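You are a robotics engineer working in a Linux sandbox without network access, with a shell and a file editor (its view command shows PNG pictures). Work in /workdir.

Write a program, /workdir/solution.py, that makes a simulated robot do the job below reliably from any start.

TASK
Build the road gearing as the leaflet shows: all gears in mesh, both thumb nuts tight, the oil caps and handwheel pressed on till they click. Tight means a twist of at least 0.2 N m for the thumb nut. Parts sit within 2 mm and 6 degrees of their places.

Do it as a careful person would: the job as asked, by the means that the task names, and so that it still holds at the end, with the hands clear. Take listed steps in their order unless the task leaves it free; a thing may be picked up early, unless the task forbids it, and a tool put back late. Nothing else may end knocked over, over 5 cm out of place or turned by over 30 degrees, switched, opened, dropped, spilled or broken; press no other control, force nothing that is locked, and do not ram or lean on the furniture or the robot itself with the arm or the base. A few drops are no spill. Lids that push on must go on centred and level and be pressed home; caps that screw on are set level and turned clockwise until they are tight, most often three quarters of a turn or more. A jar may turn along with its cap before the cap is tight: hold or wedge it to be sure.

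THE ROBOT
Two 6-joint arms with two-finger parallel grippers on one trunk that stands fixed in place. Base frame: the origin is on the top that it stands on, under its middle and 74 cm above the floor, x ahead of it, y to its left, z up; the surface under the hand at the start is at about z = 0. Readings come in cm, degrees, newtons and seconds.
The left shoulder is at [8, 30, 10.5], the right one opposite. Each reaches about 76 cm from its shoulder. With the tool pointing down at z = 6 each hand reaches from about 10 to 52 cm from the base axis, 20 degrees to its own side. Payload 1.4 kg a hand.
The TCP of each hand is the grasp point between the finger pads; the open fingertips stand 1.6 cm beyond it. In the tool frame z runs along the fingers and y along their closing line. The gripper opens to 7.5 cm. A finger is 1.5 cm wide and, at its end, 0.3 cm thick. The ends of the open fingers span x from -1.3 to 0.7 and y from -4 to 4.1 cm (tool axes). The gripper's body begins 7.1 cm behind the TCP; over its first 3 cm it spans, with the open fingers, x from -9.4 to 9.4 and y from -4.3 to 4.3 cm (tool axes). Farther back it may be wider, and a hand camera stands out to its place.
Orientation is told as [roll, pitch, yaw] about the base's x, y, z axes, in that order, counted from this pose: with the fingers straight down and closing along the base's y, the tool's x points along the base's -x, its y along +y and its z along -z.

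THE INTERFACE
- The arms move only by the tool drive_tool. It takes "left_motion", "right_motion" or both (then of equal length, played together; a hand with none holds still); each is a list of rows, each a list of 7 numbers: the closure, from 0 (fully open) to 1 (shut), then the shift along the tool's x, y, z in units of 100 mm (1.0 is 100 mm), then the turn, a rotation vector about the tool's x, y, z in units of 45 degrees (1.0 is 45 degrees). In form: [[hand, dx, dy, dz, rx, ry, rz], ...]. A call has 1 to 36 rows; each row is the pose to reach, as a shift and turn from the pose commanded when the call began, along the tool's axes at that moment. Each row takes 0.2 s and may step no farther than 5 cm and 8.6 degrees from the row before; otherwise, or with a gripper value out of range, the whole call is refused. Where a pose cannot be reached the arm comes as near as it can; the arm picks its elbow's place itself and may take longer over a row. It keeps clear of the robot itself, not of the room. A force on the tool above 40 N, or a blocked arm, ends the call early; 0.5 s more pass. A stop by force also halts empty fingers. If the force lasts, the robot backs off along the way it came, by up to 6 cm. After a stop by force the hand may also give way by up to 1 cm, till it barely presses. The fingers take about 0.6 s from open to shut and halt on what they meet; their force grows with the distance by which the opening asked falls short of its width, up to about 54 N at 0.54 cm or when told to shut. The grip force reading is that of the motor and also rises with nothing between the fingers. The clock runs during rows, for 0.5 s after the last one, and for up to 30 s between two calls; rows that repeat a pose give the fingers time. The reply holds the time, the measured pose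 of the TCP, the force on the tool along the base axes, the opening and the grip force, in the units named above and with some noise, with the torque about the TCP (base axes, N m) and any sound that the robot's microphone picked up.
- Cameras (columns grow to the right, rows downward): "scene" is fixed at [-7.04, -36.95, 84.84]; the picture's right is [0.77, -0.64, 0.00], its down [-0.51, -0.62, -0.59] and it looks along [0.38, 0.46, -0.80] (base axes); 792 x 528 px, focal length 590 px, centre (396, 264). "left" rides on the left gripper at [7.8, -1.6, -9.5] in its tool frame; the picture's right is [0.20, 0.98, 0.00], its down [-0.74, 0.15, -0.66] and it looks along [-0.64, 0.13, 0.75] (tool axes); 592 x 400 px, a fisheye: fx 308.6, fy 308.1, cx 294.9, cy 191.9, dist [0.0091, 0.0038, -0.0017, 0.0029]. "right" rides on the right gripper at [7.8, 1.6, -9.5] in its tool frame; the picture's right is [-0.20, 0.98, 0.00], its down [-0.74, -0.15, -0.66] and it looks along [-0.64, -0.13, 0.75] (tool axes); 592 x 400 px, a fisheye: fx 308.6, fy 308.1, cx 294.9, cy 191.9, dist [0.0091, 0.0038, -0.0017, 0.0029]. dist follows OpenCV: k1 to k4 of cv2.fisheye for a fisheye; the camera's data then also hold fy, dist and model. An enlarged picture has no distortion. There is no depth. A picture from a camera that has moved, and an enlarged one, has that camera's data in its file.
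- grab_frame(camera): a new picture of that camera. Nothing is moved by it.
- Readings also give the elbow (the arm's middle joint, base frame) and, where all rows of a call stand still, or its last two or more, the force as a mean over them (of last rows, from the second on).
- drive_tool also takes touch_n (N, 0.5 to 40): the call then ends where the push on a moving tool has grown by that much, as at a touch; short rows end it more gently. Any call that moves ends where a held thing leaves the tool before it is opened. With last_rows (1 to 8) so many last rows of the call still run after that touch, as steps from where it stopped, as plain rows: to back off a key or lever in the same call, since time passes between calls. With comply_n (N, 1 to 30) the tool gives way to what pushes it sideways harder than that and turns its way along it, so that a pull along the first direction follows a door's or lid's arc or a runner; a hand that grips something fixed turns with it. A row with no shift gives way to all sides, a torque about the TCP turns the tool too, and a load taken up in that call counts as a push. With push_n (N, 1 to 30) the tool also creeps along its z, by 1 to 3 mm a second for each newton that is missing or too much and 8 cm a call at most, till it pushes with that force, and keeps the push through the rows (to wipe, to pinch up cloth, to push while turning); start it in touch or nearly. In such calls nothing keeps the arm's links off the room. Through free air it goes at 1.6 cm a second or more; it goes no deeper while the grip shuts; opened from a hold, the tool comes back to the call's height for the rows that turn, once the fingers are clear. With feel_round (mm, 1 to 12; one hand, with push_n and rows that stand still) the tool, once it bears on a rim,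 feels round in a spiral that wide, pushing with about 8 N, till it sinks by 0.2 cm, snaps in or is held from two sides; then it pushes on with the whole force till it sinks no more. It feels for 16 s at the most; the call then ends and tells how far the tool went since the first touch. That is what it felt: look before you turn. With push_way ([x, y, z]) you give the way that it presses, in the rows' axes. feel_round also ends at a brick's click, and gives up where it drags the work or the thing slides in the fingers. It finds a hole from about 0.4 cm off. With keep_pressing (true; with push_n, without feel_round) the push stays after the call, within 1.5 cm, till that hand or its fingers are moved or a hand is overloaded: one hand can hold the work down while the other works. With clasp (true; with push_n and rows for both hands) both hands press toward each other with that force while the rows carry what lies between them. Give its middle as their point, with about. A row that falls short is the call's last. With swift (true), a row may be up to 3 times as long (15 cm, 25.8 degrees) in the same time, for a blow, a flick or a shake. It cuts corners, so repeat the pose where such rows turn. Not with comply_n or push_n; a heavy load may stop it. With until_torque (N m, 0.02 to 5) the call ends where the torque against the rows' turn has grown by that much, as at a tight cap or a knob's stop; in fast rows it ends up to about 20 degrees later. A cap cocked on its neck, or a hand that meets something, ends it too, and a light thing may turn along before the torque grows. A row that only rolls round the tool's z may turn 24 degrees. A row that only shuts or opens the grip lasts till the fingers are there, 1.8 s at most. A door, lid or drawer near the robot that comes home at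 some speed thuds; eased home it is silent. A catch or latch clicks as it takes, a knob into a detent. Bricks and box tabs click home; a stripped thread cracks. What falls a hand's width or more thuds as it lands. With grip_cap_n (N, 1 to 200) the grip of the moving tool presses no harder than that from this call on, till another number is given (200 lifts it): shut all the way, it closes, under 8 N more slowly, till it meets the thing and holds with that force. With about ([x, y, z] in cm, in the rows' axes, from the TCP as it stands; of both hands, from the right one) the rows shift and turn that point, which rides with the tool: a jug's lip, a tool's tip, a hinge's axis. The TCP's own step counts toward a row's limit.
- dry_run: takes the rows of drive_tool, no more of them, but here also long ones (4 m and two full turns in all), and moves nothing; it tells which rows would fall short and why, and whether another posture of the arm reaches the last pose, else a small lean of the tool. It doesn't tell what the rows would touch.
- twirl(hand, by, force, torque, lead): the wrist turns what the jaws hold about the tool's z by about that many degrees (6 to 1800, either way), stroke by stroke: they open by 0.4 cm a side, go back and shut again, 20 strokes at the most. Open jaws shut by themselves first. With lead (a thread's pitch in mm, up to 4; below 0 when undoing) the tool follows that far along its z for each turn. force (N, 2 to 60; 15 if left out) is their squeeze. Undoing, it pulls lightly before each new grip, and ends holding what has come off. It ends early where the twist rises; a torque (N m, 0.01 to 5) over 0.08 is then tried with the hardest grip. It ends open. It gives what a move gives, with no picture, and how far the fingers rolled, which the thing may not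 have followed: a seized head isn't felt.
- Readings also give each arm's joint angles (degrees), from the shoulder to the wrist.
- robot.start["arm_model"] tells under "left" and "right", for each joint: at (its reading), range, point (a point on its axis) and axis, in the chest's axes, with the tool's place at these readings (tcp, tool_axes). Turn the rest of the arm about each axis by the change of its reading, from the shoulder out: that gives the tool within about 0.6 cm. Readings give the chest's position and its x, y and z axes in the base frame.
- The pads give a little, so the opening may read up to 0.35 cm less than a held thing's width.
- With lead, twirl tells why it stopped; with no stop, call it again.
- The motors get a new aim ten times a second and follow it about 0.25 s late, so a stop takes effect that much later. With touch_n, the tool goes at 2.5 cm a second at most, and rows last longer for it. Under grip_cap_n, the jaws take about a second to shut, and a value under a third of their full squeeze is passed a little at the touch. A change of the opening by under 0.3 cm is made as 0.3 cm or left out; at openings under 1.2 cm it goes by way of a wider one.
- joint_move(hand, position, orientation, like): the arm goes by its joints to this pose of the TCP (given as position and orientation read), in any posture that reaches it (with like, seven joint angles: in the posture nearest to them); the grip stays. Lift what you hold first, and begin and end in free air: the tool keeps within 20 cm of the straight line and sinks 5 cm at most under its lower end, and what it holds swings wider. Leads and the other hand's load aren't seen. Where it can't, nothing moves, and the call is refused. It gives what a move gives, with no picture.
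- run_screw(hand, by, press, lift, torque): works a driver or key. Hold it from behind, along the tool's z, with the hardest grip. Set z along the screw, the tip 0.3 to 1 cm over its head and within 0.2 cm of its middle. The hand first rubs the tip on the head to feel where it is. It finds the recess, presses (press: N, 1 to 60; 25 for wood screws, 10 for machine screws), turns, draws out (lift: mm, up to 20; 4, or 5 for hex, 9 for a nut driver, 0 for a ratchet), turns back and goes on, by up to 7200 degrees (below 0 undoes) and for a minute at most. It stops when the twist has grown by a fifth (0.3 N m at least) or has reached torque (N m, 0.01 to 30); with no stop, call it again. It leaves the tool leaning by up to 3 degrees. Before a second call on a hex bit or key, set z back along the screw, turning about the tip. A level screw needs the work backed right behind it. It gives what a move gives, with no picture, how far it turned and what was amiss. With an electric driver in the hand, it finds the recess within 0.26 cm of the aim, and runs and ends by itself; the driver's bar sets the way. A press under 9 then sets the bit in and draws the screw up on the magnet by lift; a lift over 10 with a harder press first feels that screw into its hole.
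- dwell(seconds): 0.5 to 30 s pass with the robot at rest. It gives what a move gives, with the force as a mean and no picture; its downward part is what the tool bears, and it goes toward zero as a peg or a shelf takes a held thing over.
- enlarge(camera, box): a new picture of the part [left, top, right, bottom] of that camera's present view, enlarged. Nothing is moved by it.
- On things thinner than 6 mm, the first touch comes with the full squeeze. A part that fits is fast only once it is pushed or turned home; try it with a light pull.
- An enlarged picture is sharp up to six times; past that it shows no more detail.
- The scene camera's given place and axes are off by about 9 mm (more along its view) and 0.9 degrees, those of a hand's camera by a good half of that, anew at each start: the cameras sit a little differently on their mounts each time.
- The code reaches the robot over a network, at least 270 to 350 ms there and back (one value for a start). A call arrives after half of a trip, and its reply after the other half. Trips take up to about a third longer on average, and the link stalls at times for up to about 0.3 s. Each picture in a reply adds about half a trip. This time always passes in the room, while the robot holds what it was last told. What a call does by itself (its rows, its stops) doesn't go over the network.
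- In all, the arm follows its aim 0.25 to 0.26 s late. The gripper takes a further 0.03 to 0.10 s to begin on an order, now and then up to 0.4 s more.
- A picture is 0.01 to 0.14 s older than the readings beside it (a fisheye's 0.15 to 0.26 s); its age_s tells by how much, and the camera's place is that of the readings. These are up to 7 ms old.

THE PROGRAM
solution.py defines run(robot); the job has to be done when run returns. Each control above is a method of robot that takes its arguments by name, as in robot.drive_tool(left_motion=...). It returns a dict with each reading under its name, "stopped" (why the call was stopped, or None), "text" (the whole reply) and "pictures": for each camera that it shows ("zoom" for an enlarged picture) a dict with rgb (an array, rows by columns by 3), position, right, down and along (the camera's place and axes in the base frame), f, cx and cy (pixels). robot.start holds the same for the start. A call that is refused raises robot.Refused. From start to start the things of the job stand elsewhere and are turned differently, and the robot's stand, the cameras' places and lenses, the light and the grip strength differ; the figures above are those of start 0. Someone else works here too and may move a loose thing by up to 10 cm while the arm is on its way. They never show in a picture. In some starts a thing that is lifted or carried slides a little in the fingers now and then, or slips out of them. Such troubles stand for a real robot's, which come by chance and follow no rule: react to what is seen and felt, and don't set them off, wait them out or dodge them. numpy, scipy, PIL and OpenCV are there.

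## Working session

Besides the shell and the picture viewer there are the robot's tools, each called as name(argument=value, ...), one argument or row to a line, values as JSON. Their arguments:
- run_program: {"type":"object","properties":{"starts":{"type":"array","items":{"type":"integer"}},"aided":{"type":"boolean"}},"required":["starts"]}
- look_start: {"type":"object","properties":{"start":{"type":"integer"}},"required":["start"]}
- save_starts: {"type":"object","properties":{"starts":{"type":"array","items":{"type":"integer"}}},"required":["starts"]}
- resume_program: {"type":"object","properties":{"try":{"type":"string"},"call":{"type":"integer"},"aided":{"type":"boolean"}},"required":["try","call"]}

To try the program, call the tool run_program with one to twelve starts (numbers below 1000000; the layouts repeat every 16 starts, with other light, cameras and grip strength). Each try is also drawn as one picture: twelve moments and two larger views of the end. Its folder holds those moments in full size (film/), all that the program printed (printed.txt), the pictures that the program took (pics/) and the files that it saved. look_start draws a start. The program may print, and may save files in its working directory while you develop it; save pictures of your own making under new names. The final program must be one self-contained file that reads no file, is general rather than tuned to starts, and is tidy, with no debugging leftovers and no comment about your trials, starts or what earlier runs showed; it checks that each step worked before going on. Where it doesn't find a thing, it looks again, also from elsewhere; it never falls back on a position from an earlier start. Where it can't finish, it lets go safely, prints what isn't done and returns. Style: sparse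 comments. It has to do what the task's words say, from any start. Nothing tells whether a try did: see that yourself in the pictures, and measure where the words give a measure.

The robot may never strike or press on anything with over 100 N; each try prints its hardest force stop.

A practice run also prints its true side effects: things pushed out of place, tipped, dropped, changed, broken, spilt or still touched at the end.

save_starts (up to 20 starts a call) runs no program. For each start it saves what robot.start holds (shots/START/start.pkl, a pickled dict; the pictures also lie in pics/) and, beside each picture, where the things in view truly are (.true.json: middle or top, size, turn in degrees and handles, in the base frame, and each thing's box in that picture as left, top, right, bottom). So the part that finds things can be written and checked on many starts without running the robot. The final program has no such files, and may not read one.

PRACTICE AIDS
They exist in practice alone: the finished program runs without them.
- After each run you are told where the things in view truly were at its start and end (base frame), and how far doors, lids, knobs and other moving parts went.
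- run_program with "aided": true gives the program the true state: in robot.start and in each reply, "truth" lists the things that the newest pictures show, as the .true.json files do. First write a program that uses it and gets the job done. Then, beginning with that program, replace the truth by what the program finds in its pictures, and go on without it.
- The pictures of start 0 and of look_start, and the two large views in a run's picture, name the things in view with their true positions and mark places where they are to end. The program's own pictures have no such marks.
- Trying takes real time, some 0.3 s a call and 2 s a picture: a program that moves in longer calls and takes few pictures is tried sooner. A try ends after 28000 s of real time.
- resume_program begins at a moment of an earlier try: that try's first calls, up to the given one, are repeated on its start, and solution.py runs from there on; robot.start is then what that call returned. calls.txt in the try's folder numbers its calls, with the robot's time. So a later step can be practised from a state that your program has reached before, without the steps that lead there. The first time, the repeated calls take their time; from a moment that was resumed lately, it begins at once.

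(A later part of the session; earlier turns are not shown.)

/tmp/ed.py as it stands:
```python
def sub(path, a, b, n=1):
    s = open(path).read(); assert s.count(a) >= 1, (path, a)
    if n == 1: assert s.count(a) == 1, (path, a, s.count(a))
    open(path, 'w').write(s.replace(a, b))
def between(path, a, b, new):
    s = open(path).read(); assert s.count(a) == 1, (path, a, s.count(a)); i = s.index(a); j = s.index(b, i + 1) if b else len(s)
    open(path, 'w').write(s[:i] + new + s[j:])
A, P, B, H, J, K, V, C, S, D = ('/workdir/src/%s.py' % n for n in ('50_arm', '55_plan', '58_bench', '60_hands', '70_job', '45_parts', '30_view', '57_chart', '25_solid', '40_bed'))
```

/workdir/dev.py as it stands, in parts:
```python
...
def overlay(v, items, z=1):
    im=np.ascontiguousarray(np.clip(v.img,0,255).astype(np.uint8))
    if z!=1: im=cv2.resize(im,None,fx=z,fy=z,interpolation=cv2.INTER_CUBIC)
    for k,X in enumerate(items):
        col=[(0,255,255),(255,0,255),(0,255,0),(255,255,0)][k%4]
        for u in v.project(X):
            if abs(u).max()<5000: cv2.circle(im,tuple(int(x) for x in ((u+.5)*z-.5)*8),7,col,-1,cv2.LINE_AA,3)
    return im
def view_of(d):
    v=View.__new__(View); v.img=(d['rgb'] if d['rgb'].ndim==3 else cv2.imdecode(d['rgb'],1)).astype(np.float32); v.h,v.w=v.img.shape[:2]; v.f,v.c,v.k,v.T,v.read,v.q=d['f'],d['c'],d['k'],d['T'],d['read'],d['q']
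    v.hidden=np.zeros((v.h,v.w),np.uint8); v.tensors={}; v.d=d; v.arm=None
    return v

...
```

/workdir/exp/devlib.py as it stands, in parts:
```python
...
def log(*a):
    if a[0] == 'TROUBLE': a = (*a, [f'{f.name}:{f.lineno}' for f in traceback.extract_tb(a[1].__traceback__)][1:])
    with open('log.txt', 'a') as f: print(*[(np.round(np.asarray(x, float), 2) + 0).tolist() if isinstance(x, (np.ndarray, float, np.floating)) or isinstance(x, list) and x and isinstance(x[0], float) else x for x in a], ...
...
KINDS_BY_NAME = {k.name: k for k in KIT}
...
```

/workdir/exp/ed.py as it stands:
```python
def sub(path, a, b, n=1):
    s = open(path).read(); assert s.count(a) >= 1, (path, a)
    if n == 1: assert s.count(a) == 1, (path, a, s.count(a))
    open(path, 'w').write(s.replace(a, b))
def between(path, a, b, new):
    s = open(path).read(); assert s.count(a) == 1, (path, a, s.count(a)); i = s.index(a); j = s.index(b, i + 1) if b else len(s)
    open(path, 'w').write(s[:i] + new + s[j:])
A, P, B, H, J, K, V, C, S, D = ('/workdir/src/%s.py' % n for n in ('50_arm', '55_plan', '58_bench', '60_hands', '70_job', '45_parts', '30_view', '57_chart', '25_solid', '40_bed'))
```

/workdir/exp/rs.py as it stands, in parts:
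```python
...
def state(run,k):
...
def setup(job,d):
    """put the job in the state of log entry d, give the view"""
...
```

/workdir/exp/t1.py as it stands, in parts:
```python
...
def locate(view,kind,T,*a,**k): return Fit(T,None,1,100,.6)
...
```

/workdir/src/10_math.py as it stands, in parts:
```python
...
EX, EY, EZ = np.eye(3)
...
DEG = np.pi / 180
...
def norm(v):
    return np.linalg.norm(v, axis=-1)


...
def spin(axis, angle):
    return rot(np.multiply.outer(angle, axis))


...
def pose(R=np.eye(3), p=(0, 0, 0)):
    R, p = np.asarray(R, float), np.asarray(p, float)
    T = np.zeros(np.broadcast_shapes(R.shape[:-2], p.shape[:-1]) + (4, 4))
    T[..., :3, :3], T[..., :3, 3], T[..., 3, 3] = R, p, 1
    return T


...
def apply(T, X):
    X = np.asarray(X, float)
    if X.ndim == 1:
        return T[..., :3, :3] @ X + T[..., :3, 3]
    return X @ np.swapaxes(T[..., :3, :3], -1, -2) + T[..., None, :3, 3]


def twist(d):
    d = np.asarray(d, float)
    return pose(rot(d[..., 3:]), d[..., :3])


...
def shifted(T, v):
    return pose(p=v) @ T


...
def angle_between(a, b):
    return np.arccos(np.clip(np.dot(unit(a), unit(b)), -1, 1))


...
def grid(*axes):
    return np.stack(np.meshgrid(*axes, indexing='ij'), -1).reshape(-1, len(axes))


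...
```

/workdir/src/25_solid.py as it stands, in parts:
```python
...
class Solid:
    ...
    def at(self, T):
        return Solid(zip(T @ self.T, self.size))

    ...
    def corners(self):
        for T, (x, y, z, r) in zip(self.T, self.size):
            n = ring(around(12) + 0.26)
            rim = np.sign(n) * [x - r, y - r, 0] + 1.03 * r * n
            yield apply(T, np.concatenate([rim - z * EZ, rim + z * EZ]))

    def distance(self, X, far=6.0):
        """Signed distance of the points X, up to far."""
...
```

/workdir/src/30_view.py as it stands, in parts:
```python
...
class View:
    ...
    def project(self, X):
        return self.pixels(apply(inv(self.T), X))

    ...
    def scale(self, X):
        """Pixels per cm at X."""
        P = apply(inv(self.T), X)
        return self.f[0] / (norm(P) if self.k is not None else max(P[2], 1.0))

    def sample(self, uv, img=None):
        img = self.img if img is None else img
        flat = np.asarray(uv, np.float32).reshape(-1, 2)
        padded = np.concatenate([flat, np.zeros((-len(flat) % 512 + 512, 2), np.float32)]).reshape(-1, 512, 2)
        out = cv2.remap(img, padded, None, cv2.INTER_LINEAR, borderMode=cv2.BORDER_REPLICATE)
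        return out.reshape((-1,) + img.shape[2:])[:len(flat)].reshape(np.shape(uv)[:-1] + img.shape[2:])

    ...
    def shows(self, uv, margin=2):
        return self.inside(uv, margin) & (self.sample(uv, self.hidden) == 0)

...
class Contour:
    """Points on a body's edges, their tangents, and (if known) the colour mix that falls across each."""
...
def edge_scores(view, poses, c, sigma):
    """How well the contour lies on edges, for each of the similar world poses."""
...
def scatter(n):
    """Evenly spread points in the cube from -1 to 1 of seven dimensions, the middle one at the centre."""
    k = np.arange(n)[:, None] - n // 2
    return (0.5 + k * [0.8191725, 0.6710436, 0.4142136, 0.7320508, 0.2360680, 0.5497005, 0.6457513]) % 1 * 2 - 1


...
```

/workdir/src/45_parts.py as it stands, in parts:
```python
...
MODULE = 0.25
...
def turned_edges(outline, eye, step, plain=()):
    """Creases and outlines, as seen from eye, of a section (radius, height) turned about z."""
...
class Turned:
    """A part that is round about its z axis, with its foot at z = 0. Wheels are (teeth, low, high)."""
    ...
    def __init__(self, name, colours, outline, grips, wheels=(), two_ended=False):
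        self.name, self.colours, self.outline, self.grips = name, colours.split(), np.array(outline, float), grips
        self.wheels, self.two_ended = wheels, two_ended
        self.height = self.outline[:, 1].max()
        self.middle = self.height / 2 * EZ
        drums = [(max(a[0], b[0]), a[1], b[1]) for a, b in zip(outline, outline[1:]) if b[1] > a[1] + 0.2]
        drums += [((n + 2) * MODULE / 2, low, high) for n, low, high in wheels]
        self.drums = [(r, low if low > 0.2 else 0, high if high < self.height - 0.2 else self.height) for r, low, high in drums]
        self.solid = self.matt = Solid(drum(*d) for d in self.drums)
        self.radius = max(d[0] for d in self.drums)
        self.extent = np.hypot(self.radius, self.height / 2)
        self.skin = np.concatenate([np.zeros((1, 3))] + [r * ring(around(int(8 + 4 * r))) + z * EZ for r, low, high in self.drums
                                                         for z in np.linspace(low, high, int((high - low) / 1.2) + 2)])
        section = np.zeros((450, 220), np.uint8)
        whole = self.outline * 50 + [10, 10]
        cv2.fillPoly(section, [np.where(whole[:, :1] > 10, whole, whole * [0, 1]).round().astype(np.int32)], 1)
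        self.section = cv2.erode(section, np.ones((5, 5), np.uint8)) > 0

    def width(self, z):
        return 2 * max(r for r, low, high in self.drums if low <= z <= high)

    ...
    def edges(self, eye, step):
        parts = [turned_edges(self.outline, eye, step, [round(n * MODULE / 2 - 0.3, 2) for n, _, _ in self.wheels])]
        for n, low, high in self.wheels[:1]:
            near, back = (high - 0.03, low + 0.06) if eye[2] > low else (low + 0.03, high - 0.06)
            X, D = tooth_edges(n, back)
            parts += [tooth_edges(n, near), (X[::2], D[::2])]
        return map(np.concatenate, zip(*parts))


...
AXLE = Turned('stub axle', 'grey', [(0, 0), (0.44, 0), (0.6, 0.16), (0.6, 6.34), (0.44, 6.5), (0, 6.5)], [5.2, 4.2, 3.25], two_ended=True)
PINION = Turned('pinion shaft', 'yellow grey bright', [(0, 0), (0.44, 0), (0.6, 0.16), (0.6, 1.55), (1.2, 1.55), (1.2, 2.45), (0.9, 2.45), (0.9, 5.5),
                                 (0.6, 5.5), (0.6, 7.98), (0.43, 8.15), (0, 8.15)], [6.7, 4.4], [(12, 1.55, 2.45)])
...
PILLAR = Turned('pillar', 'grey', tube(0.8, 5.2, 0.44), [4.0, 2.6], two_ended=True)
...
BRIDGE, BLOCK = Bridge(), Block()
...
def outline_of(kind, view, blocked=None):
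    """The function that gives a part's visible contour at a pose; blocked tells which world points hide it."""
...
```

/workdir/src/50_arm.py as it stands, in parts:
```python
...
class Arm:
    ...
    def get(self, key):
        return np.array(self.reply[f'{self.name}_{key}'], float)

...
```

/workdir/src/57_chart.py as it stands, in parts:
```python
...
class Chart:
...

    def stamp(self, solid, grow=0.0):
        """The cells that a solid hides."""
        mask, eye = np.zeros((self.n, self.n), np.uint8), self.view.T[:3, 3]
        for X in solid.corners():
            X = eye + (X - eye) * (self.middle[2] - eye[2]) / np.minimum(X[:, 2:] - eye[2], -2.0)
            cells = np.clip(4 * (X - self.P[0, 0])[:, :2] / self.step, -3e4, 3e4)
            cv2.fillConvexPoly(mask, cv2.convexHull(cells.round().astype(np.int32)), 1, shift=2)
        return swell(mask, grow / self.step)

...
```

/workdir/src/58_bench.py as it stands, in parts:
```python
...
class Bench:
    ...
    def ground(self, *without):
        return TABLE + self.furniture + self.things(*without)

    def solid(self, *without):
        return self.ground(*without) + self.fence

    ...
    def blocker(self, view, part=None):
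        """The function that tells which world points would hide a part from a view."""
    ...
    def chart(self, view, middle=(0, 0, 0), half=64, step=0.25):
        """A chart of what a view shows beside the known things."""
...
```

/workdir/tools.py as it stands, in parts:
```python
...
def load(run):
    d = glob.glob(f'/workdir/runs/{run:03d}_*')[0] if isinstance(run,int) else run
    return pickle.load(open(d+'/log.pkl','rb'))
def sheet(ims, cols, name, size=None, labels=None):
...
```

run_program(
  starts=[1,4,12,5],
  aided=true,
)

```text
start 1: the program ran to its end; ended at 1388 s after 762 calls; force stops 0; side effects: gears short on the floor; picture: runs/024_start1/film.png
truly, at the start (base frame, cm): stub axle middle [34.5, -11.8, 3.7], turned -90.0 degrees; stub axle middle [34.5, -16.0, 3.7], turned -90.0 degrees; stub axle middle [34.5, -20.2, 3.7], turned -90.0 degrees; pinion shaft middle [9.2, -17.7, 4.1], turned 61.0 degrees; short spacer middle [10.3, 16.6, 0.5], turned 14.0 degrees; tall spacer middle [34.5, 46.7, 1.0], turned 71.0 degrees; double gear middle [30.4, 31.7, 1.6], turned -109.0 degrees; double gear middle [17.6, 33.1, 1.6], turned 12.0 degrees; final drive gear middle [42.7, 26.0, 1.1], turned -103.0 degrees; bearing bridge middle [39.9, 6.4, 1.5], turned -108.0 degrees; pillar middle [28.5, -12.5, 4.6], turned -90.0 degrees; pillar middle [28.5, -19.5, 4.6], turned -90.0 degrees; thumb nut middle [43.1, 7.0, 0.7], turned -92.0 degrees; thumb nut middle [39.4, -27.6, 0.7], turned 155.0 degrees; oil cap middle [24.7, -29.8, 0.9], turned -40.0 degrees; oil cap middle [30.9, -28.5, 0.9], turned -169.0 degrees
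truly, at the end (base frame, cm): stub axle middle [25.4, -9.1, 0.6], turned 85.0 degrees; stub axle middle [26.3, -7.2, 0.6], turned -89.0 degrees; stub axle middle [25.5, -28.7, 0.6], turned 119.0 degrees; pinion shaft middle [25.5, 17.7, 6.2], turned 95.0 degrees; tall spacer middle [39.5, 31.2, 1.0], turned 2.0 degrees; double gear middle [37.8, 27.5, 1.6], turned 7.0 degrees; double gear middle [18.7, 34.5, 1.6], turned 13.0 degrees; final drive gear middle [43.4, 25.1, 1.1], turned -102.0 degrees; bearing bridge middle [32.4, 8.7, 0.7], turned -90.0 degrees; pillar middle [38.1, 21.8, 0.8], turned -92.0 degrees; pillar middle [28.1, 28.1, 1.7], turned 18.0 degrees; thumb nut middle [7.1, 9.1, 0.7], turned -151.0 degrees; thumb nut middle [36.2, 16.4, 1.1], turned -76.0 degrees; oil cap middle [24.9, -30.9, 0.8], turned -145.0 degrees; oil cap middle [29.8, -26.7, 0.9], turned 123.0 degrees; oil cap middle [50.3, -20.5, 0.9], turned 89.0 degrees

start 4: the program ran to its end; ended at 1579 s after 745 calls; force stops 0; side effects: none; picture: runs/024_start4/film.png
truly, at the start (base frame, cm): stub axle middle [34.5, -21.8, 3.7], turned -90.0 degrees; stub axle middle [34.5, -26.0, 3.7], turned -90.0 degrees; stub axle middle [34.5, -30.2, 3.7], turned -90.0 degrees; pinion shaft middle [48.5, -37.0, 4.1], turned 177.0 degrees; short spacer middle [42.1, 11.5, 0.5], turned 158.0 degrees; tall spacer middle [23.6, -18.5, 1.0], turned -4.0 degrees; double gear middle [11.8, 16.5, 1.6], turned 51.0 degrees; double gear middle [33.7, 22.7, 1.6], turned 109.0 degrees; final drive gear middle [44.4, 19.5, 1.1], turned -100.0 degrees; bearing bridge middle [36.5, -0.6, 1.9], turned -90.0 degrees; pillar middle [28.5, -22.5, 4.6], turned -90.0 degrees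; pillar middle [28.5, -29.5, 4.6], turned -90.0 degrees; thumb nut middle [13.2, -1.5, 0.7], turned -68.0 degrees; thumb nut middle [15.1, -22.1, 0.7], turned -16.0 degrees; oil cap middle [34.0, -17.1, 0.9], turned 3.0 degrees; oil cap middle [13.3, -29.6, 0.9], turned -10.0 degrees
truly, at the end (base frame, cm): stub axle middle [32.8, -18.2, 0.6], turned -91.0 degrees; stub axle middle [34.2, -17.0, 0.6], turned -91.0 degrees; stub axle middle [34.7, -4.8, 0.6], turned -173.0 degrees; pinion shaft middle [49.0, -19.4, 1.4], turned -178.0 degrees; short spacer middle [32.2, 0.3, 1.0], turned -112.0 degrees; tall spacer middle [19.0, -13.4, 1.0], turned -83.0 degrees; double gear middle [11.6, 16.2, 1.6], turned 51.0 degrees; double gear middle [34.2, 19.3, 1.6], turned 108.0 degrees; final drive gear middle [33.8, -4.1, 3.4], turned -135.0 degrees; bearing bridge middle [36.6, -0.6, 1.9], turned -89.0 degrees; pillar middle [33.2, 4.6, 2.8], turned -90.0 degrees; pillar middle [27.8, -17.5, 2.2], turned 0.0 degrees; thumb nut middle [17.0, -11.6, 1.4], turned -34.0 degrees; thumb nut middle [26.8, -22.2, 3.3], turned -141.0 degrees; oil cap middle [35.0, -15.3, 0.9], turned 49.0 degrees; oil cap middle [9.9, -10.5, 0.9], turned -71.0 degrees

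start 12: the program ran to its end; ended at 1816 s after 966 calls; force stops 0; side effects: none; picture: runs/024_start12/film.png
truly, at the start (base frame, cm): stub axle middle [34.5, -11.8, 3.7], turned -90.0 degrees; stub axle middle [34.5, -16.0, 3.7], turned -90.0 degrees; stub axle middle [34.5, -20.2, 3.7], turned -90.0 degrees; pinion shaft middle [34.3, -28.8, 4.1], turned 60.0 degrees; short spacer middle [31.7, 28.8, 0.5], turned 62.0 degrees; tall spacer middle [35.4, 38.6, 1.0], turned 11.0 degrees; double gear middle [20.1, 34.1, 1.6], turned -162.0 degrees; double gear middle [7.4, 13.8, 1.6], turned -140.0 degrees; final drive gear middle [41.7, 27.9, 1.1], turned 126.0 degrees; bearing bridge middle [41.0, 5.3, 0.7], turned 91.0 degrees; pillar middle [28.5, -12.5, 4.6], turned -90.0 degrees; pillar middle [28.5, -19.5, 4.6], turned -90.0 degrees; thumb nut middle [53.8, -16.2, 0.7], turned -89.0 degrees; thumb nut middle [10.4, -6.3, 0.7], turned -70.0 degrees; oil cap middle [40.5, -25.4, 0.9], turned 39.0 degrees; oil cap middle [49.8, -16.7, 0.9], turned -100.0 degrees
truly, at the end (base frame, cm): stub axle middle [35.0, -2.2, 0.6], turned -102.0 degrees; stub axle middle [38.1, 10.9, 0.6], turned -4.0 degrees; stub axle middle [34.3, 6.9, 0.6], turned -16.0 degrees; pinion shaft middle [14.3, -30.0, 1.4], turned -41.0 degrees; short spacer middle [31.6, 28.8, 0.5], turned 62.0 degrees; tall spacer middle [26.2, 10.2, 3.6], turned 132.0 degrees; double gear middle [34.1, 2.1, 1.7], turned 48.0 degrees; double gear middle [17.0, 11.0, 2.8], turned 147.0 degrees; final drive gear middle [41.9, 25.0, 1.1], turned 120.0 degrees; bearing bridge middle [29.6, 5.5, 3.8], turned 16.0 degrees; pillar middle [33.5, 13.6, 0.8], turned -139.0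 degrees; pillar middle [33.4, 21.2, 0.8], turned -24.0 degrees; thumb nut middle [47.9, -10.1, 0.7], turned -66.0 degrees; thumb nut middle [25.4, 19.7, 3.7], turned -72.0 degrees; oil cap middle [39.1, -23.8, 0.9], turned 130.0 degrees; oil cap middle [49.8, -16.7, 0.9], turned 170.0 degrees

start 5: the program ran to its end; ended at 1618 s after 784 calls; force stops 0; side effects: none; picture: runs/024_start5/film.png
truly, at the start (base frame, cm): stub axle middle [34.5, -16.8, 3.7], turned -90.0 degrees; stub axle middle [34.5, -21.0, 3.7], turned -90.0 degrees; stub axle middle [34.5, -25.2, 3.7], turned -90.0 degrees; pinion shaft middle [22.7, -32.9, 4.1], turned 169.0 degrees; short spacer middle [44.9, -8.4, 0.5], turned 18.0 degrees; tall spacer middle [21.9, 25.6, 1.0], turned 52.0 degrees; double gear middle [30.5, 29.3, 1.6], turned 104.0 degrees; double gear middle [43.9, 14.5, 1.6], turned -77.0 degrees; final drive gear middle [46.3, 31.9, 1.1], turned 24.0 degrees; bearing bridge middle [36.5, 4.4, 1.9], turned -90.0 degrees; pillar middle [28.5, -17.5, 4.6], turned -90.0 degrees; pillar middle [28.5, -24.5, 4.6], turned -90.0 degrees; thumb nut middle [43.4, -39.2, 0.7], turned 67.0 degrees; thumb nut middle [5.3, -10.5, 0.7], turned 90.0 degrees; oil cap middle [18.4, 11.1, 0.9], turned -3.0 degrees; oil cap middle [15.8, -13.0, 0.9], turned 92.0 degrees
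truly, at the end (base frame, cm): stub axle middle [38.2, -10.3, 0.6], turned -33.0 degrees; stub axle middle [34.4, -8.9, 0.6], turned -70.0 degrees; stub axle middle [31.8, -0.9, 0.6], turned 4.0 degrees; pinion shaft middle [30.5, -12.7, 1.3], turned -64.0 degrees; short spacer middle [27.5, -1.1, 3.1], turned -170.0 degrees; tall spacer middle [6.1, 18.8, 1.0], turned -17.0 degrees; double gear middle [32.0, 25.5, 1.6], turned 85.0 degrees; double gear middle [34.5, 10.4, 3.0], turned -68.0 degrees; final drive gear middle [45.3, 23.8, 1.1], turned 9.0 degrees; bearing bridge middle [32.9, 5.3, 1.3], turned -88.0 degrees; pillar middle [25.9, -18.5, 2.8], turned 149.0 degrees; pillar middle [35.0, -1.5, 0.8], turned -180.0 degrees; thumb nut middle [40.3, -32.1, 0.7], turned 164.0 degrees; thumb nut middle [17.2, -10.2, 0.7], turned 47.0 degrees; oil cap middle [17.6, 19.4, 0.9], turned 71.0 degrees; oil cap middle [15.7, -13.1, 0.9], turned 176.0 degrees
```

```bash
cd /workdir
for s in 1 4 12 5; do echo "== $s"; grep -E "^DROP|^CASE|NOPLAN|GIVEUP|TROUBLE|Error" runs/024_start$s/log.txt | ./py -c "
import sys,re
prev=''
for l in sys.stdin:
    l=l.strip()
    if l.startswith('DROP'): prev=re.sub(r'.*at ','',l); continue
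    if l.startswith('CASE'): print(re.sub(r' yaw \S+','',l[5:]).replace('centre ',''),'from',prev)
    else: print('   ',l[:70])
"; done
```

```text
== 1
pinion shaft [-16.3, -26.35, 4.1] tilt 0 rolled 0.97 from [-16.26, -27.4, 7.91]
stub axle [0.0, -38.15, 0.6] tilt 90 rolled 18.49 from [7.87, -23.36, 14.93]
    TROUBLE the stub axle is not where it was ['advance:2229', 'inspect:17
    GIVEUP 1
stub axle [0.7, -16.75, 0.6] tilt 90 rolled 6.68 from [6.72, -14.89, 11.77]
stub axle [9.0, -21.25, 3.7] tilt 0 rolled 0.2 from [9.1, -21.33, 6.86]
    TROUBLE the stub axle is not where it was ['drop_case:2591', 'inspect:
stub axle [-0.1, -18.55, 0.6] tilt 90 rolled 4.69 from [2.46, -15.34, 11.14]
short spacer [-18.4, -3.15, 0.5] tilt 0 rolled 16.33 from [-3.2, 1.69, 10.0]
short spacer [-8.2, -4.45, 1.0] tilt 90 rolled 3.38 from [-5.54, -5.76, 7.25]
tall spacer [13.3, 21.15, 1.0] tilt 0 rolled 5.51 from [13.51, 17.4, 7.39]
tall spacer [12.9, 21.15, 1.0] tilt 0 rolled 0.3 from [13.21, 21.17, 4.05]
double gear [11.6, 18.75, 1.8] tilt 140 rolled 9.01 from [3.78, 15.68, 12.39]
    TROUBLE the final drive gear is not where it was ['drop_case:2591', 'i
double gear [11.6, 18.75, 1.8] tilt 140 rolled 13.53 from [-3.74, 21.67, 14.44]
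    TROUBLE the double gear is not where it was ['drop_case:2591', 'inspec
    TROUBLE the final drive gear is not where it was ['drop_case:2596', 'f
pillar [2.6, 18.65, 1.7] tilt 113 rolled 6.67 from [0.91, 11.7, 14.12]
pillar [11.3, 12.75, 0.8] tilt 90 rolled 11.32 from [-0.1, 12.63, 13.78]
    TROUBLE the pillar is not where it was ['drop_case:2591', 'inspect:177
    TROUBLE the pillar is not where it was ['drop_case:2591', 'inspect:177
bearing bridge [13.96, -3.16, 1.16] tilt 4 rolled 0.34 from [14.46, -3.23, 4.76]
bearing bridge [7.7, -1.37, 0.36] tilt 0 rolled 7.82 from [0.02, -0.03, 13.3]
bearing bridge [6.9, -0.87, 0.36] tilt 0 rolled 2.25 from [6.24, -0.52, 17.58]
thumb nut [13.9, -37.05, 0.7] tilt 0 rolled 0.35 from [13.98, -37.33, 3.72]
thumb nut [13.5, -37.05, 0.7] tilt 0 rolled 0.58 from [14.07, -37.31, 3.36]
thumb nut [10.7, 6.95, 1.1] tilt 180 rolled 10.79 from [3.12, 9.86, 12.24]
    NOPLAN thumb nut
thumb nut [-18.4, -0.35, 0.7] tilt 0 rolled 22.13 from [-0.04, -12.74, 11.75]
    NOPLAN thumb nut
handwheel NOT SEEN from [13.8, -12.94, 10.39]
oil cap [-0.6, -40.35, 0.8] tilt 90 rolled 26.28 from [24.69, -30.26, 3.44]
oil cap [4.3, -36.15, 0.9] tilt 90 rolled 2.34 from [5.14, -38.22, 4.0]
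    TROUBLE the oil cap is not where it was ['drop_case:2591', 'inspect:17
    TROUBLE the oil cap is not where it was ['drop_case:2591', 'inspect:17
    TROUBLE the oil cap is not where it was ['drop_case:2591', 'inspect:17
== 4
pinion shaft [23.5, -18.85, 1.4] tilt 102 rolled 4.16 from [21.48, -18.73, 7.58]
    TROUBLE the pinion shaft is not where it was ['advance:2229', 'inspect
    GIVEUP 0
stub axle [8.6, -18.45, 0.6] tilt 90 rolled 9.09 from [2.76, -1.22, 9.4]
stub axle [9.2, -4.25, 0.6] tilt 90 rolled 4.48 from [5.69, -4.61, 10.08]
    TROUBLE the stub axle is not where it was ['drop_case:2591', 'inspect:
    TROUBLE the stub axle is not where it was ['drop_case:2591', 'inspect:
stub axle [7.3, -17.65, 0.6] tilt 90 rolled 5.61 from [5.26, -14.53, 9.19]
    TROUBLE the stub axle is not where it was ['drop_case:2591', 'inspect:
short spacer [6.6, 4.05, 0.5] tilt 0 rolled 7.86 from [3.1, -0.62, 9.49]
short spacer [6.7, 0.85, 1.0] tilt 90 rolled 4.47 from [2.99, 0.65, 8.43]
tall spacer [-2.8, -12.05, 3.6] tilt 180 rolled 5.64 from [0.18, -7.12, 11.25]
tall spacer [-6.5, -12.65, 1.0] tilt 0 rolled 8.5 from [0.02, -7.17, 10.93]
double gear [-13.9, 17.15, 1.6] tilt 0 rolled 0.13 from [-13.73, 17.02, 4.77]
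double gear [8.5, 19.95, 1.6] tilt 0 rolled 7.98 from [7.13, 14.69, 7.1]
double gear [8.7, 19.85, 1.6] tilt 0 rolled 0.08 from [8.67, 19.8, 4.78]
double gear [-13.9, 16.75, 1.6] tilt 0 rolled 0.54 from [-14.08, 17.48, 5.14]
final drive gear [8.0, -0.55, 3.7] tilt 0 rolled 9.13 from [3.26, -5.03, 10.06]
final drive gear [7.9, -3.65, 3.7] tilt 0 rolled 6.8 from [2.06, -5.65, 10.11]
final drive gear [8.3, -3.55, 3.4] tilt 6 rolled 0.57 from [7.79, -3.6, 6.98]
pillar [7.7, 5.15, 2.8] tilt 90 rolled 9.4 from [2.06, 9.19, 14.04]
pillar [3.0, -28.95, 4.6] tilt 0 rolled 0.28 from [2.99, -29.19, 7.79]
pillar [2.3, -16.95, 2.2] tilt 51 rolled 2.28 from [1.09, -16.31, 14.51]
    TROUBLE the pillar is not where it was ['drop_case:2591', 'inspect:177
    TROUBLE the bearing bridge is not where it was ['drop_case:2596', 'fet
thumb nut [1.3, -21.65, 3.3] tilt 153 rolled 7.32 from [-4.6, -18.08, 13.52]
thumb nut [-2.6, 7.35, 3.3] tilt 0 rolled 5.47 from [-0.98, 10.24, 13.46]
thumb nut [-8.5, -11.05, 1.4] tilt 90 rolled 21.02 from [-1.87, 8.32, 12.95]
    TROUBLE the thumb nut is not where it was ['drop_case:2591', 'inspect:
    NOPLAN thumb nut
    NOPLAN thumb nut
handwheel NOT SEEN from [14.2, -19.42, 6.65]
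    TROUBLE the oil cap is not where it was ['drop_case:2591', 'inspect:17
    TROUBLE the oil cap is not where it was ['drop_case:2591', 'inspect:17
oil cap [9.5, -14.75, 0.9] tilt 90 rolled 24.93 from [-15.99, -10.03, 3.81]
    TROUBLE the oil cap is not where it was ['drop_case:2591', 'inspect:17
== 12
pinion shaft [-11.2, -39.45, 1.4] tilt 102 rolled 20.85 from [7.55, -33.3, 13.04]
    TROUBLE the pinion shaft is not where it was ['advance:2229', 'inspect
    GIVEUP 0
stub axle [8.9, -21.25, 3.7] tilt 0 rolled 0.14 from [9.0, -21.25, 6.74]
stub axle [13.1, 1.15, 0.6] tilt 90 rolled 10.6 from [3.98, -1.97, 10.22]
stub axle [9.0, -29.65, 3.7] tilt 0 rolled 0.2 from [8.91, -29.75, 7.07]
stub axle [7.6, -1.95, 0.6] tilt 90 rolled 7.08 from [2.41, -4.81, 9.9]
    TROUBLE the stub axle is not where it was ['drop_case:2591', 'inspect:
stub axle [9.4, -12.45, 0.6] tilt 90 rolled 7.69 from [3.43, -11.69, 7.98]
    TROUBLE the short spacer is not where it was ['drop_case:2591', 'inspe
short spacer [6.1, 19.35, 0.5] tilt 0 rolled 0.12 from [6.0, 19.41, 3.16]
tall spacer [0.8, 0.25, 3.6] tilt 180 rolled 7.74 from [-0.21, -7.27, 11.23]
tall spacer [0.7, 0.75, 3.6] tilt 180 rolled 0.56 from [0.49, 0.23, 6.7]
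double gear [-3.4, 21.65, 1.6] tilt 0 rolled 2.75 from [-3.3, 19.53, 15.25]
double gear [-3.0, 21.65, 1.6] tilt 0 rolled 0.66 from [-3.61, 21.56, 4.85]
double gear [-8.5, 1.55, 2.8] tilt 21 rolled 5.42 from [-4.17, 0.33, 9.08]
double gear [9.8, -6.35, 1.8] tilt 140 rolled 16.21 from [0.89, 8.64, 14.4]
final drive gear [16.4, 15.65, 1.1] tilt 0 rolled 9.27 from [13.78, 9.47, 5.93]
final drive gear [16.3, 15.55, 1.1] tilt 0 rolled 0.23 from [16.12, 15.59, 4.46]
final drive gear [16.4, 15.55, 1.1] tilt 0 rolled 0.24 from [16.18, 15.6, 4.47]
pillar [9.6, 1.55, 1.1] tilt 83 rolled 7.96 from [4.61, 4.47, 15.01]
pillar [2.2, 9.25, 3.4] tilt 90 rolled 3.95 from [0.56, 11.62, 13.87]
    TROUBLE the pillar is not where it was ['drop_case:2591', 'inspect:177
    TROUBLE the pillar is not where it was ['drop_case:2591', 'inspect:177
bearing bridge [15.31, -1.54, 0.76] tilt 2 rolled 6.13 from [13.79, 2.44, 11.37]
bearing bridge [4.21, -3.92, 3.46] tilt 90 rolled 3.41 from [2.72, -1.39, 15.03]
    TROUBLE the bearing bridge is not where it was ['drop_case:2591', 'ins
thumb nut [22.4, -19.55, 0.7] tilt 180 rolled 8.16 from [25.28, -13.84, 7.71]
thumb nut [-15.2, -15.45, 0.7] tilt 0 rolled 0.19 from [-15.09, -15.98, 4.01]
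thumb nut [-0.2, 10.05, 3.8] tilt 52 rolled 2.57 from [-0.07, 12.59, 11.95]
    NOPLAN thumb nut
thumb nut [0.0, 10.35, 3.7] tilt 45 rolled 1.12 from [-0.34, 9.8, 7.01]
thumb nut [-0.1, 10.25, 3.7] tilt 45 rolled 0.69 from [-0.09, 10.02, 6.36]
handwheel NOT SEEN from [5.06, 3.83, 14.48]
oil cap [24.3, -26.15, 0.9] tilt 90 rolled 23.93 from [6.3, -14.67, 15.97]
oil cap [24.3, -26.15, 0.9] tilt 90 rolled 1.26 from [24.3, -26.34, 4.24]
    TROUBLE the oil cap is not where it was ['drop_case:2591', 'inspect:17
oil cap [13.6, -33.25, 0.9] tilt 90 rolled 2.5 from [15.02, -35.0, 4.49]
    TROUBLE the oil cap is not where it was ['drop_case:2591', 'inspect:17
== 5
pinion shaft [6.3, -17.55, 2.1] tilt 82 rolled 12.83 from [8.12, -6.8, 13.76]
    TROUBLE the pinion shaft is not where it was ['advance:2229', 'inspect
    GIVEUP 0
stub axle [8.7, -14.95, 0.6] tilt 90 rolled 6.1 from [7.15, -11.46, 13.33]
    TROUBLE the stub axle is not where it was ['drop_case:2591', 'inspect:
stub axle [8.7, -14.95, 0.6] tilt 90 rolled 7.92 from [5.48, -9.62, 11.56]
    TROUBLE the stub axle is not where it was ['drop_case:2591', 'inspect:
stub axle [11.6, -15.25, 0.6] tilt 90 rolled 7.15 from [5.95, -14.75, 8.91]
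    TROUBLE the stub axle is not where it was ['drop_case:2591', 'inspect:
short spacer [4.4, -10.15, 3.1] tilt 180 rolled 7.85 from [-0.16, -2.05, 10.79]
short spacer [2.0, -5.55, 3.1] tilt 180 rolled 4.0 from [0.45, -2.7, 10.3]
tall spacer [-3.5, 21.25, 1.0] tilt 0 rolled 0.6 from [-4.01, 21.35, 4.03]
tall spacer [-19.4, 14.35, 1.0] tilt 90 rolled 18.03 from [-2.97, 8.74, 11.51]
double gear [18.4, 10.05, 1.6] tilt 0 rolled 0.47 from [18.26, 10.33, 4.21]
double gear [6.1, 21.15, 1.6] tilt 0 rolled 7.55 from [5.51, 15.76, 11.77]
double gear [6.5, 21.05, 1.6] tilt 0 rolled 0.77 from [5.93, 21.37, 4.78]
double gear [11.2, 4.45, 4.1] tilt 8 rolled 7.53 from [7.13, 1.09, 9.0]
final drive gear [20.1, 23.25, 1.1] tilt 0 rolled 3.83 from [18.02, 21.53, 6.9]
final drive gear [19.8, 19.25, 1.1] tilt 0 rolled 7.1 from [17.81, 15.03, 7.83]
final drive gear [19.8, 19.35, 1.1] tilt 0 rolled 0.26 from [19.8, 19.47, 4.03]
pillar [8.9, -5.95, 0.8] tilt 90 rolled 11.47 from [6.71, 2.7, 14.39]
    TROUBLE the pillar is not where it was ['drop_case:2591', 'inspect:177
pillar [0.4, -22.95, 2.8] tilt 90 rolled 8.26 from [0.02, -15.06, 13.16]
    TROUBLE the pillar is not where it was ['drop_case:2591', 'inspect:177
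bearing bridge [11.3, -0.26, 1.56] tilt 0 rolled 4.08 from [11.18, -4.26, 3.2]
bearing bridge [11.5, -0.56, 1.56] tilt 0 rolled 0.39 from [11.23, -0.67, 3.7]
bearing bridge [7.4, 0.74, 0.96] tilt 24 rolled 6.85 from [1.82, 4.35, 10.73]
thumb nut [-8.3, -14.65, 0.7] tilt 180 rolled 14.14 from [-13.47, -2.17, 10.69]
    NOPLAN thumb nut
thumb nut [14.8, -36.55, 0.7] tilt 180 rolled 8.22 from [15.82, -30.69, 6.66]
    NOPLAN thumb nut
    NOPLAN thumb nut
handwheel NOT SEEN from [13.68, -14.32, 8.62]
    TROUBLE the oil cap is not where it was ['drop_case:2591', 'inspect:17
oil cap [-7.9, 14.95, 0.9] tilt 90 rolled 31.34 from [-9.67, -17.33, 4.13]
    TROUBLE the oil cap is not where it was ['drop_case:2591', 'inspect:17
    TROUBLE the oil cap is not where it was ['drop_case:2591', 'inspect:17
```

```bash
cd /workdir && cat > exp/dc.py <<'EOF'
# loader for the drop cases
from rs import *
def true_T(t,y0):
    k=KINDS_BY_NAME[t['name']]; c=np.add(t['centre'],[-25.5,-y0-.05,0])
    if k is BRIDGE: return pose(spin(EZ,(t['yaw']+90)*DEG),c-[0,0,.74])
    return pose(spin(EZ,t['yaw']*DEG)@spin(EY,t['tilt']*DEG),c)@pose(p=-k.middle)
def cases(runs=('024_start1','024_start4','024_start12','024_start5')):
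    out=[]
    for run in runs:
        L=load('/workdir/runs/'+run); by={}
        for i,d in enumerate(L):
            if d.get('case'): by.setdefault(d['case'][0],[]).append(d)
        for k,ds in by.items():
            c=ds[-1]['case']; out.append(dict(run=run,id=k,kind=KINDS_BY_NAME[c[1]],near=c[2],t=c[3] if len(c)>3 else None,T=true_T(c[3],ds[-1]['y0']) if len(c)>3 else None,
                wide=next((d for d in ds if d['tag']=='wide'),None),scene=next((d for d in ds if d['tag']=='scene'),None),close=[d for d in ds if d['tag']=='close']))
    return out
def dview(job,d):
    v=setup(job,d); v.hidden=cv2.imdecode(d['hidden'],0); return v
EOF
./py - <<'EOF'
from dc import *
C=cases(); print(len(C)); ims=[];lab=[]
pick=[i for i,c in enumerate(C) if c['kind'] in (AXLE,PILLAR,PINION) and c['close'] and c['t']['tilt']>0][:20]
for i in pick:
    c=C[i]; v=view_of(c['close'][0]); im=overlay(v,[apply(c['T'],[[0,0,0],[0,0,c['kind'].height]])]); ims.append(cv2.resize(im,(300,300),interpolation=cv2.INTER_AREA)); lab.append(f"{i} {c['kind'].name[:6]} {c['t']['tilt']}")
sheet(ims,5,'a',None,lab)
EOF
```

```text
99
```

View /workdir/v/a.png

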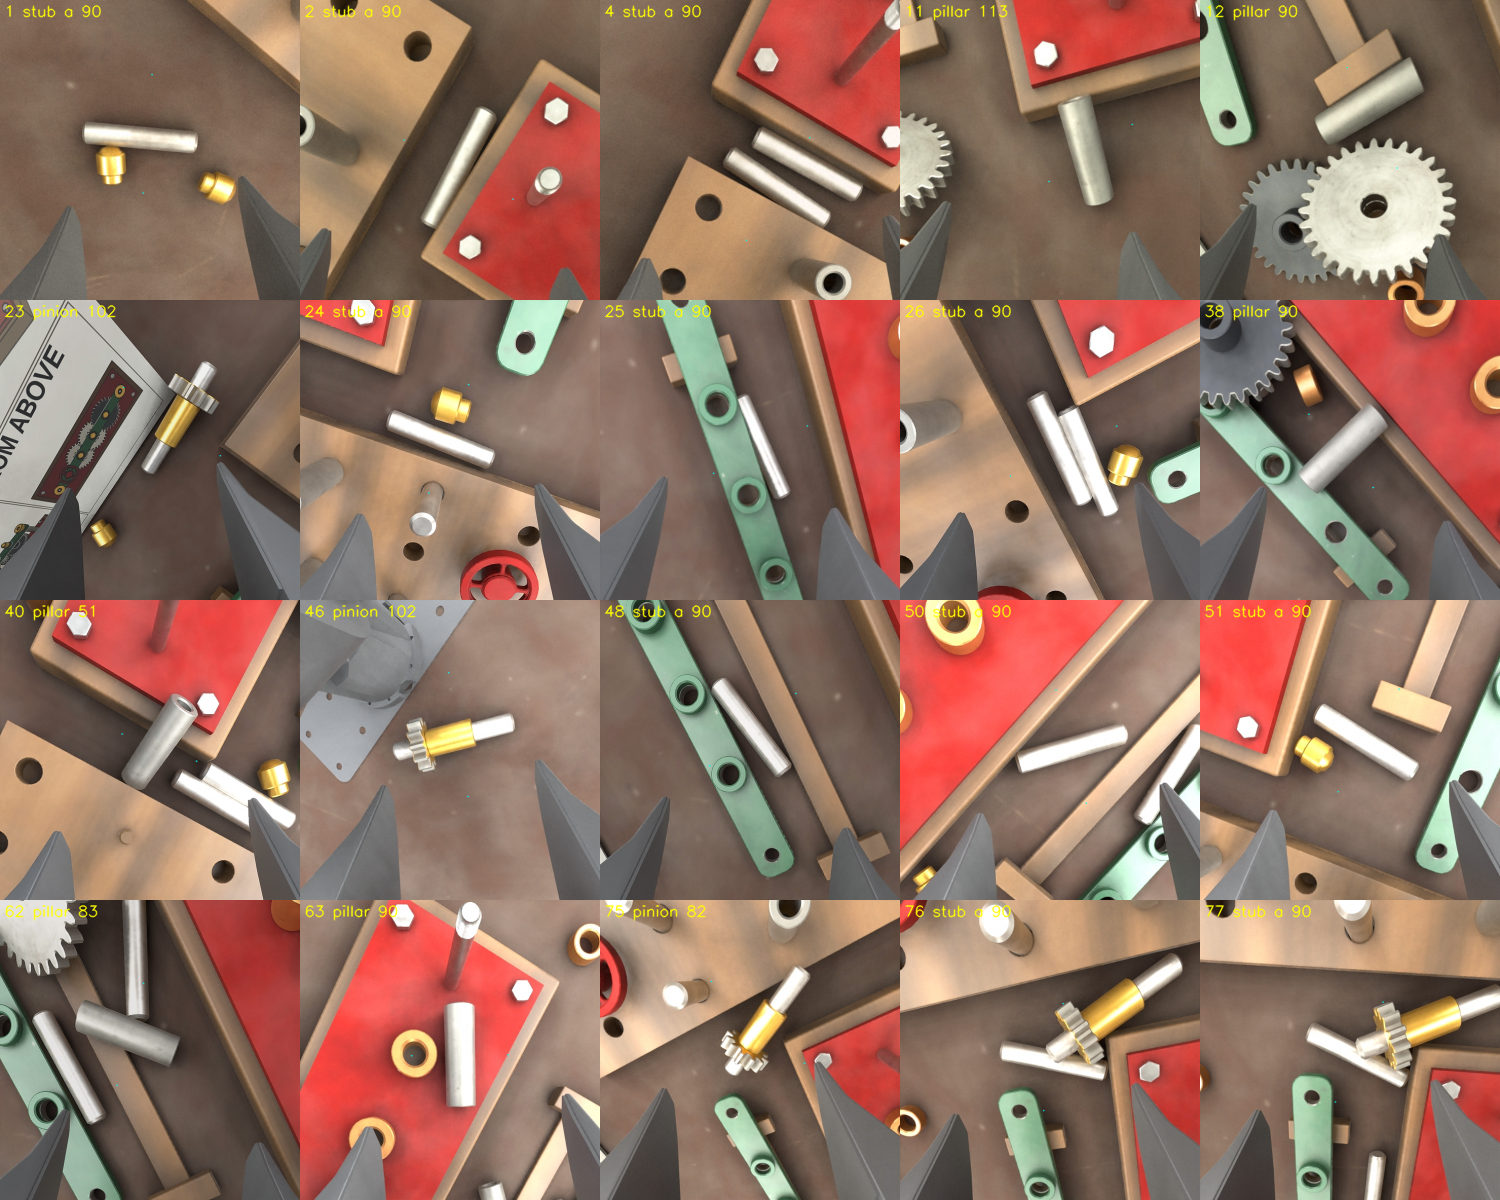

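```bash
cd /workdir && ./py - <<'EOF'
from ed import *
sub(C,'''        mask, eye = np.zeros((self.n, self.n), np.uint8), self.view.T[:3, 3]
        for X in solid.corners():
            X = eye + (X - eye) * (self.middle[2] - eye[2]) / np.minimum(X[:, 2:] - eye[2], -2.0)
            cells = np.clip(4 * (X - self.P[0, 0])[:, :2] / self.step, -3e4, 3e4)
            cv2.fillConvexPoly(mask, cv2.convexHull(cells.round().astype(np.int32)), 1, shift=2)
''','''        mask = np.zeros((self.n, self.n), np.uint8)
        for X in solid.corners():
            cv2.fillConvexPoly(mask, cv2.convexHull(np.clip(4 * self.behind(X), -3e4, 3e4).round().astype(np.int32)), 1, shift=2)
''')
sub(C,'''    def stamp(self, solid, grow=0.0):''','''    def behind(self, X):
        """The columns and rows of the cells that are in line with the points X."""
        eye = self.view.T[:3, 3]
        X = eye + (X - eye) * (self.middle[2] - eye[2]) / np.minimum(X[..., 2:] - eye[2], -2.0)
        return (X - self.P[0, 0])[..., :2] / self.step

    def stamp(self, solid, grow=0.0):''')
sub(K,'''        self.section = cv2.erode(section, np.ones((5, 5), np.uint8)) > 0
''','''        self.section = cv2.erode(section, np.ones((5, 5), np.uint8)) > 0
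        self.roots = [round(n * MODULE / 2 - 0.3, 2) for n, _, _ in wheels]
        self.blurred = Turned(name, colours, [(r + 0.3 * (r in self.roots), z) for r, z in outline], grips) if wheels else self
''')
sub(K,"turned_edges(self.outline, eye, step, [round(n * MODULE / 2 - 0.3, 2) for n, _, _ in self.wheels])","turned_edges(self.outline, eye, step, self.roots)")
EOF
cat > src/59_stray.py <<'EOF'
# ---------------------------------------------------------------- parts in any posture

def all_postures(kind, n=220):
    """Poses round the origin with the part's axis pointing every way."""
    k = np.arange(n // 2 + 1 if kind.two_ended else n + 1)
    return pose(spin(EZ, 2.4 * k) @ spin(EY, np.arccos(1 - 2 * k / n))) @ pose(p=-kind.middle)


def some_of(items, n):
    return np.argsort(scatter(len(items))[:, 0])[:n]


class Clues:
    """What one view tells of where a part of some kind is."""

    def __init__(self, bench, view, kind, target, reach):
        self.view, self.kind, self.blocked = view, kind, bench.blocker(view)
        self.chart = chart = bench.chart(view, target, reach + kind.extent + 3, 0.12)
        colour = np.max([chart.shows[c] * (0.4 if c == 'bright' else 1) for c in kind.colours], 0)
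        alike = sum((p.kind.solid.at(p.T) for p in bench.parts if set(p.kind.colours) & set(kind.colours)), bench.marks)
        colour = np.where(chart.stamp(alike, 0.2), 0.5 * colour, colour)
        self.colour = np.float32(np.where(view.shows(view.project(chart.P)), colour, 0.3))
        self.core = kind.middle + 0.8 * (kind.skin[1:][some_of(kind.skin[1:], 24)] - kind.middle)

    def colour_at(self, X, blur=0.0):
        return self.view.sample(self.chart.behind(X), cv2.GaussianBlur(self.colour, (0, 0), blur / self.chart.step) if blur else self.colour)

    def merits(self, poses, blur, blocked=None):
        """How well the edges and colours match each of some similar poses."""
        c = outline_of(self.kind.blurred, self.view, blocked)(poses[len(poses) // 2])
        some, sigma = some_of(c.X, 60), blur * self.view.scale(poses[0, :3, 3])
        edges = edge_scores(self.view, poses, Contour(c.X[some], c.D[some]), sigma) if len(some) > 5 else 0
        return edges + 0.4 * self.colour_at(apply(poses, self.core)).mean(1)


def rough_poses(clues, kind, target, reach, ground):
    """Poses within reach of the target in which a part rests on the ground and matches all clues, the best first."""
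    step = float(np.clip(kind.extent / 8, 0.22, 0.36))
    across, up = np.arange(-reach - kind.extent - 1, reach + kind.extent + 1, step), np.arange(-5, 18, step)
    P = grid(target[0] + across, target[1] + across, up)
    gap, shape = ground.distance(P, kind.extent + 1), (len(across), len(across), len(up))
    centres = np.flatnonzero((gap < kind.extent + 0.4) & (P[:, 2] > 0.2) & (P[:, 2] < 13) & (np.abs(P - target)[:, :2].max(1) < reach))
    colour = sum(clue.colour_at(P[centres], 0.5 * kind.radius) for clue in clues)
    centres = centres[np.argsort(-colour + 9 * (gap[centres] < -0.7))[:3000]]
    found = []
    for T in all_postures(kind):
        least = gap[centres[:, None] + np.round(apply(T, kind.skin[1:]) / step).astype(int) @ [shape[1] * shape[2], shape[2], 1]].min(1)
        poses = shifted(T, P[centres[(least > -0.5) & (least < 0.6)][:500]])
        if len(poses):
            merits = sum(clue.merits(poses, 0.8 * step) for clue in clues)
            found += [(merits[k], poses[k]) for k in np.argsort(-merits)[:2]]
    return distinct(kind, found, 0.8, 25 * DEG, 30)


def distinct(kind, scored, apart, angle, n):
    """The best n of some (score, pose) pairs that differ in place or posture."""
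    kept = []
    for score, T in sorted(scored, key=lambda s: -s[0]):
        if len(kept) < n and all(norm(apply(T, kind.middle) - apply(S, kind.middle)) > apart or angle_between(T[:3, 2], S[:3, 2]) > angle for _, S in kept):
            kept.append((score, T))
    return kept


def polished(clues, kind, T):
    """The pose near T that matches all clues best, with its merit."""
    for size in (0.4, 0.3, 0.2, 0.13):
        d = scatter(241)[:, :6] * size * np.array([1, 1, 1, 1 / kind.extent, 1 / kind.extent, 0])
        poses = T @ pose(p=kind.middle) @ twist(d) @ pose(p=-kind.middle)
        merits = np.mean([clue.merits(poses, max(0.5 * size, 0.2 * bool(kind.wheels)), clue.blocked) for clue in clues], 0)
        T = poses[merits.argmax()]
    return merits.max(), T


def fit_all(clues, kind, T):
    """Fits a part to all views in turn; each may be a little off as to where it was taken from."""
    doubt, fits = np.array([0.3, 0.3, 0.3, 0.15, 0.15, 0.15]), []
    for clue in clues * 2:
        fits.append(locate(clue.view, kind, T, [0.2, 0.2, 0.2, 0, 0, 0], doubt, clue.blocked, effort=300))
        T, doubt = fits[-1].T, np.maximum(0.7 * doubt, [0.15, 0.15, 0.1, 0.05, 0.05, 0.05])
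    return np.mean([fit.score for fit in fits[len(clues):]]), T
EOF
cat > exp/e1.py <<'EOF'
import sys
from dc import *
C=cases(); J={}
def job_of(c):
    if c['run'] not in J: J[c['run']]=state(c['run'],0)
    return J[c['run']]
def prep(c):
    job=job_of(c); vs=[dview(job,d) for d in c['close']]; job.parts=job.parts[:-1]
    for p in job.parts: p.seat=p.seat and True
    return job,vs
def one(i,kind=None):
    c=C[i]; job,vs=prep(c); kind=kind or c['kind']; true=apply(c['T'],c['kind'].middle); t0=time.time()
    target=true*[1,1,0]+[1.5,-1,2]; clues=[Clues(job,v,kind,target,5) for v in vs]
    R=rough_poses(clues,kind,target,5,job.ground()); t1=time.time()
    Pp=distinct(kind,[polished(clues,kind,T) for _,T in R],.5,20*DEG,6); t2=time.time()
    F=[(*fit_all(clues,kind,T),m) for m,T in Pp]; t3=time.time()
    def ok(T):
        tilt=np.degrees(np.arccos(T[2,2].clip(-1,1))); e=abs(tilt-c['t']['tilt'])
        return norm(apply(T,kind.middle)-true), min(e,abs(180-tilt-c['t']['tilt'])) if kind.two_ended else e
    def rank(L): return next((k for k,x in enumerate(L) if ok(x[1])[0]<.7 and ok(x[1])[1]<20),-1)
    F.sort(key=lambda f:-f[0]-.5*f[2])
    if not F: print(i,'nothing'); return
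    d,e=ok(F[0][1]); wrong=[f for f in F if not(ok(f[1])[0]<.7 and ok(f[1])[1]<20)]
    print(i,kind.name[:6],c['t']['tilt'],'ranks',rank(R),rank(Pp),rank(F),'score %.2f %.2f err %.2f %.0f'%(F[0][0],F[0][2],d,e),'wrong %.2f %.2f'%(wrong[0][0],wrong[0][2]) if wrong else '','t %.0f %.0f %.0f'%(t1-t0,t2-t1,t3-t2),'' if rank(F)==0 else '<<<<',flush=True)
    return vs,F
if __name__=='__main__':
    ids=[int(a) for a in sys.argv[1:] if a.isdigit()] or range(len(C))
    if 'even' in sys.argv: ids=ids[::2]
    if 'odd' in sys.argv: ids=ids[1::2]
    out={}
    for i in ids:
        if C[i]['close'] and C[i]['kind'] is not BRIDGE:
            r=one(i)
            if r: pickle.dump(r[1],open(f'/tmp/e1_{i}.pkl','wb'))
EOF
grep -n "def grid" -A3 src/10_math.py; timeout 500 ./py exp/e1.py 0 1 2 3 5 6 9 11 2>&1 | tail -12 | cut -c1-200
```

```text
118:def grid(*axes):
119-    return np.stack(np.meshgrid(*axes, indexing='ij'), -1).reshape(-1, len(axes))
120-
121-
0 pinion 0 ranks 0 0 0 score 0.48 0.74 err 0.08 0 wrong 0.22 0.57 t 3 1 1 
1 stub a 90 ranks 0 0 0 score 0.63 0.93 err 0.52 1 wrong 0.41 0.68 t 1 1 0 
2 stub a 90 ranks 0 0 0 score 0.56 0.85 err 0.03 0 wrong 0.47 0.74 t 2 1 0 
3 stub a 0 ranks -1 -1 -1 score 0.50 0.56 err 0.78 13 wrong 0.50 0.56 t 1 1 0 <<<<
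5 short  0 ranks 0 0 0 score 0.72 1.15 err 0.14 0 wrong 0.45 0.79 t 1 1 2 
6 short  90 ranks 2 0 0 score 0.60 1.00 err 0.12 1 wrong 0.25 0.68 t 1 1 2 
9 double 140 ranks 0 0 0 score 0.33 0.92 err 0.30 4 wrong 0.11 0.71 t 3 1 1 
11 pillar 113 ranks 0 0 0 score 0.60 0.98 err 0.17 0 wrong 0.36 0.72 t 1 1 1 
```

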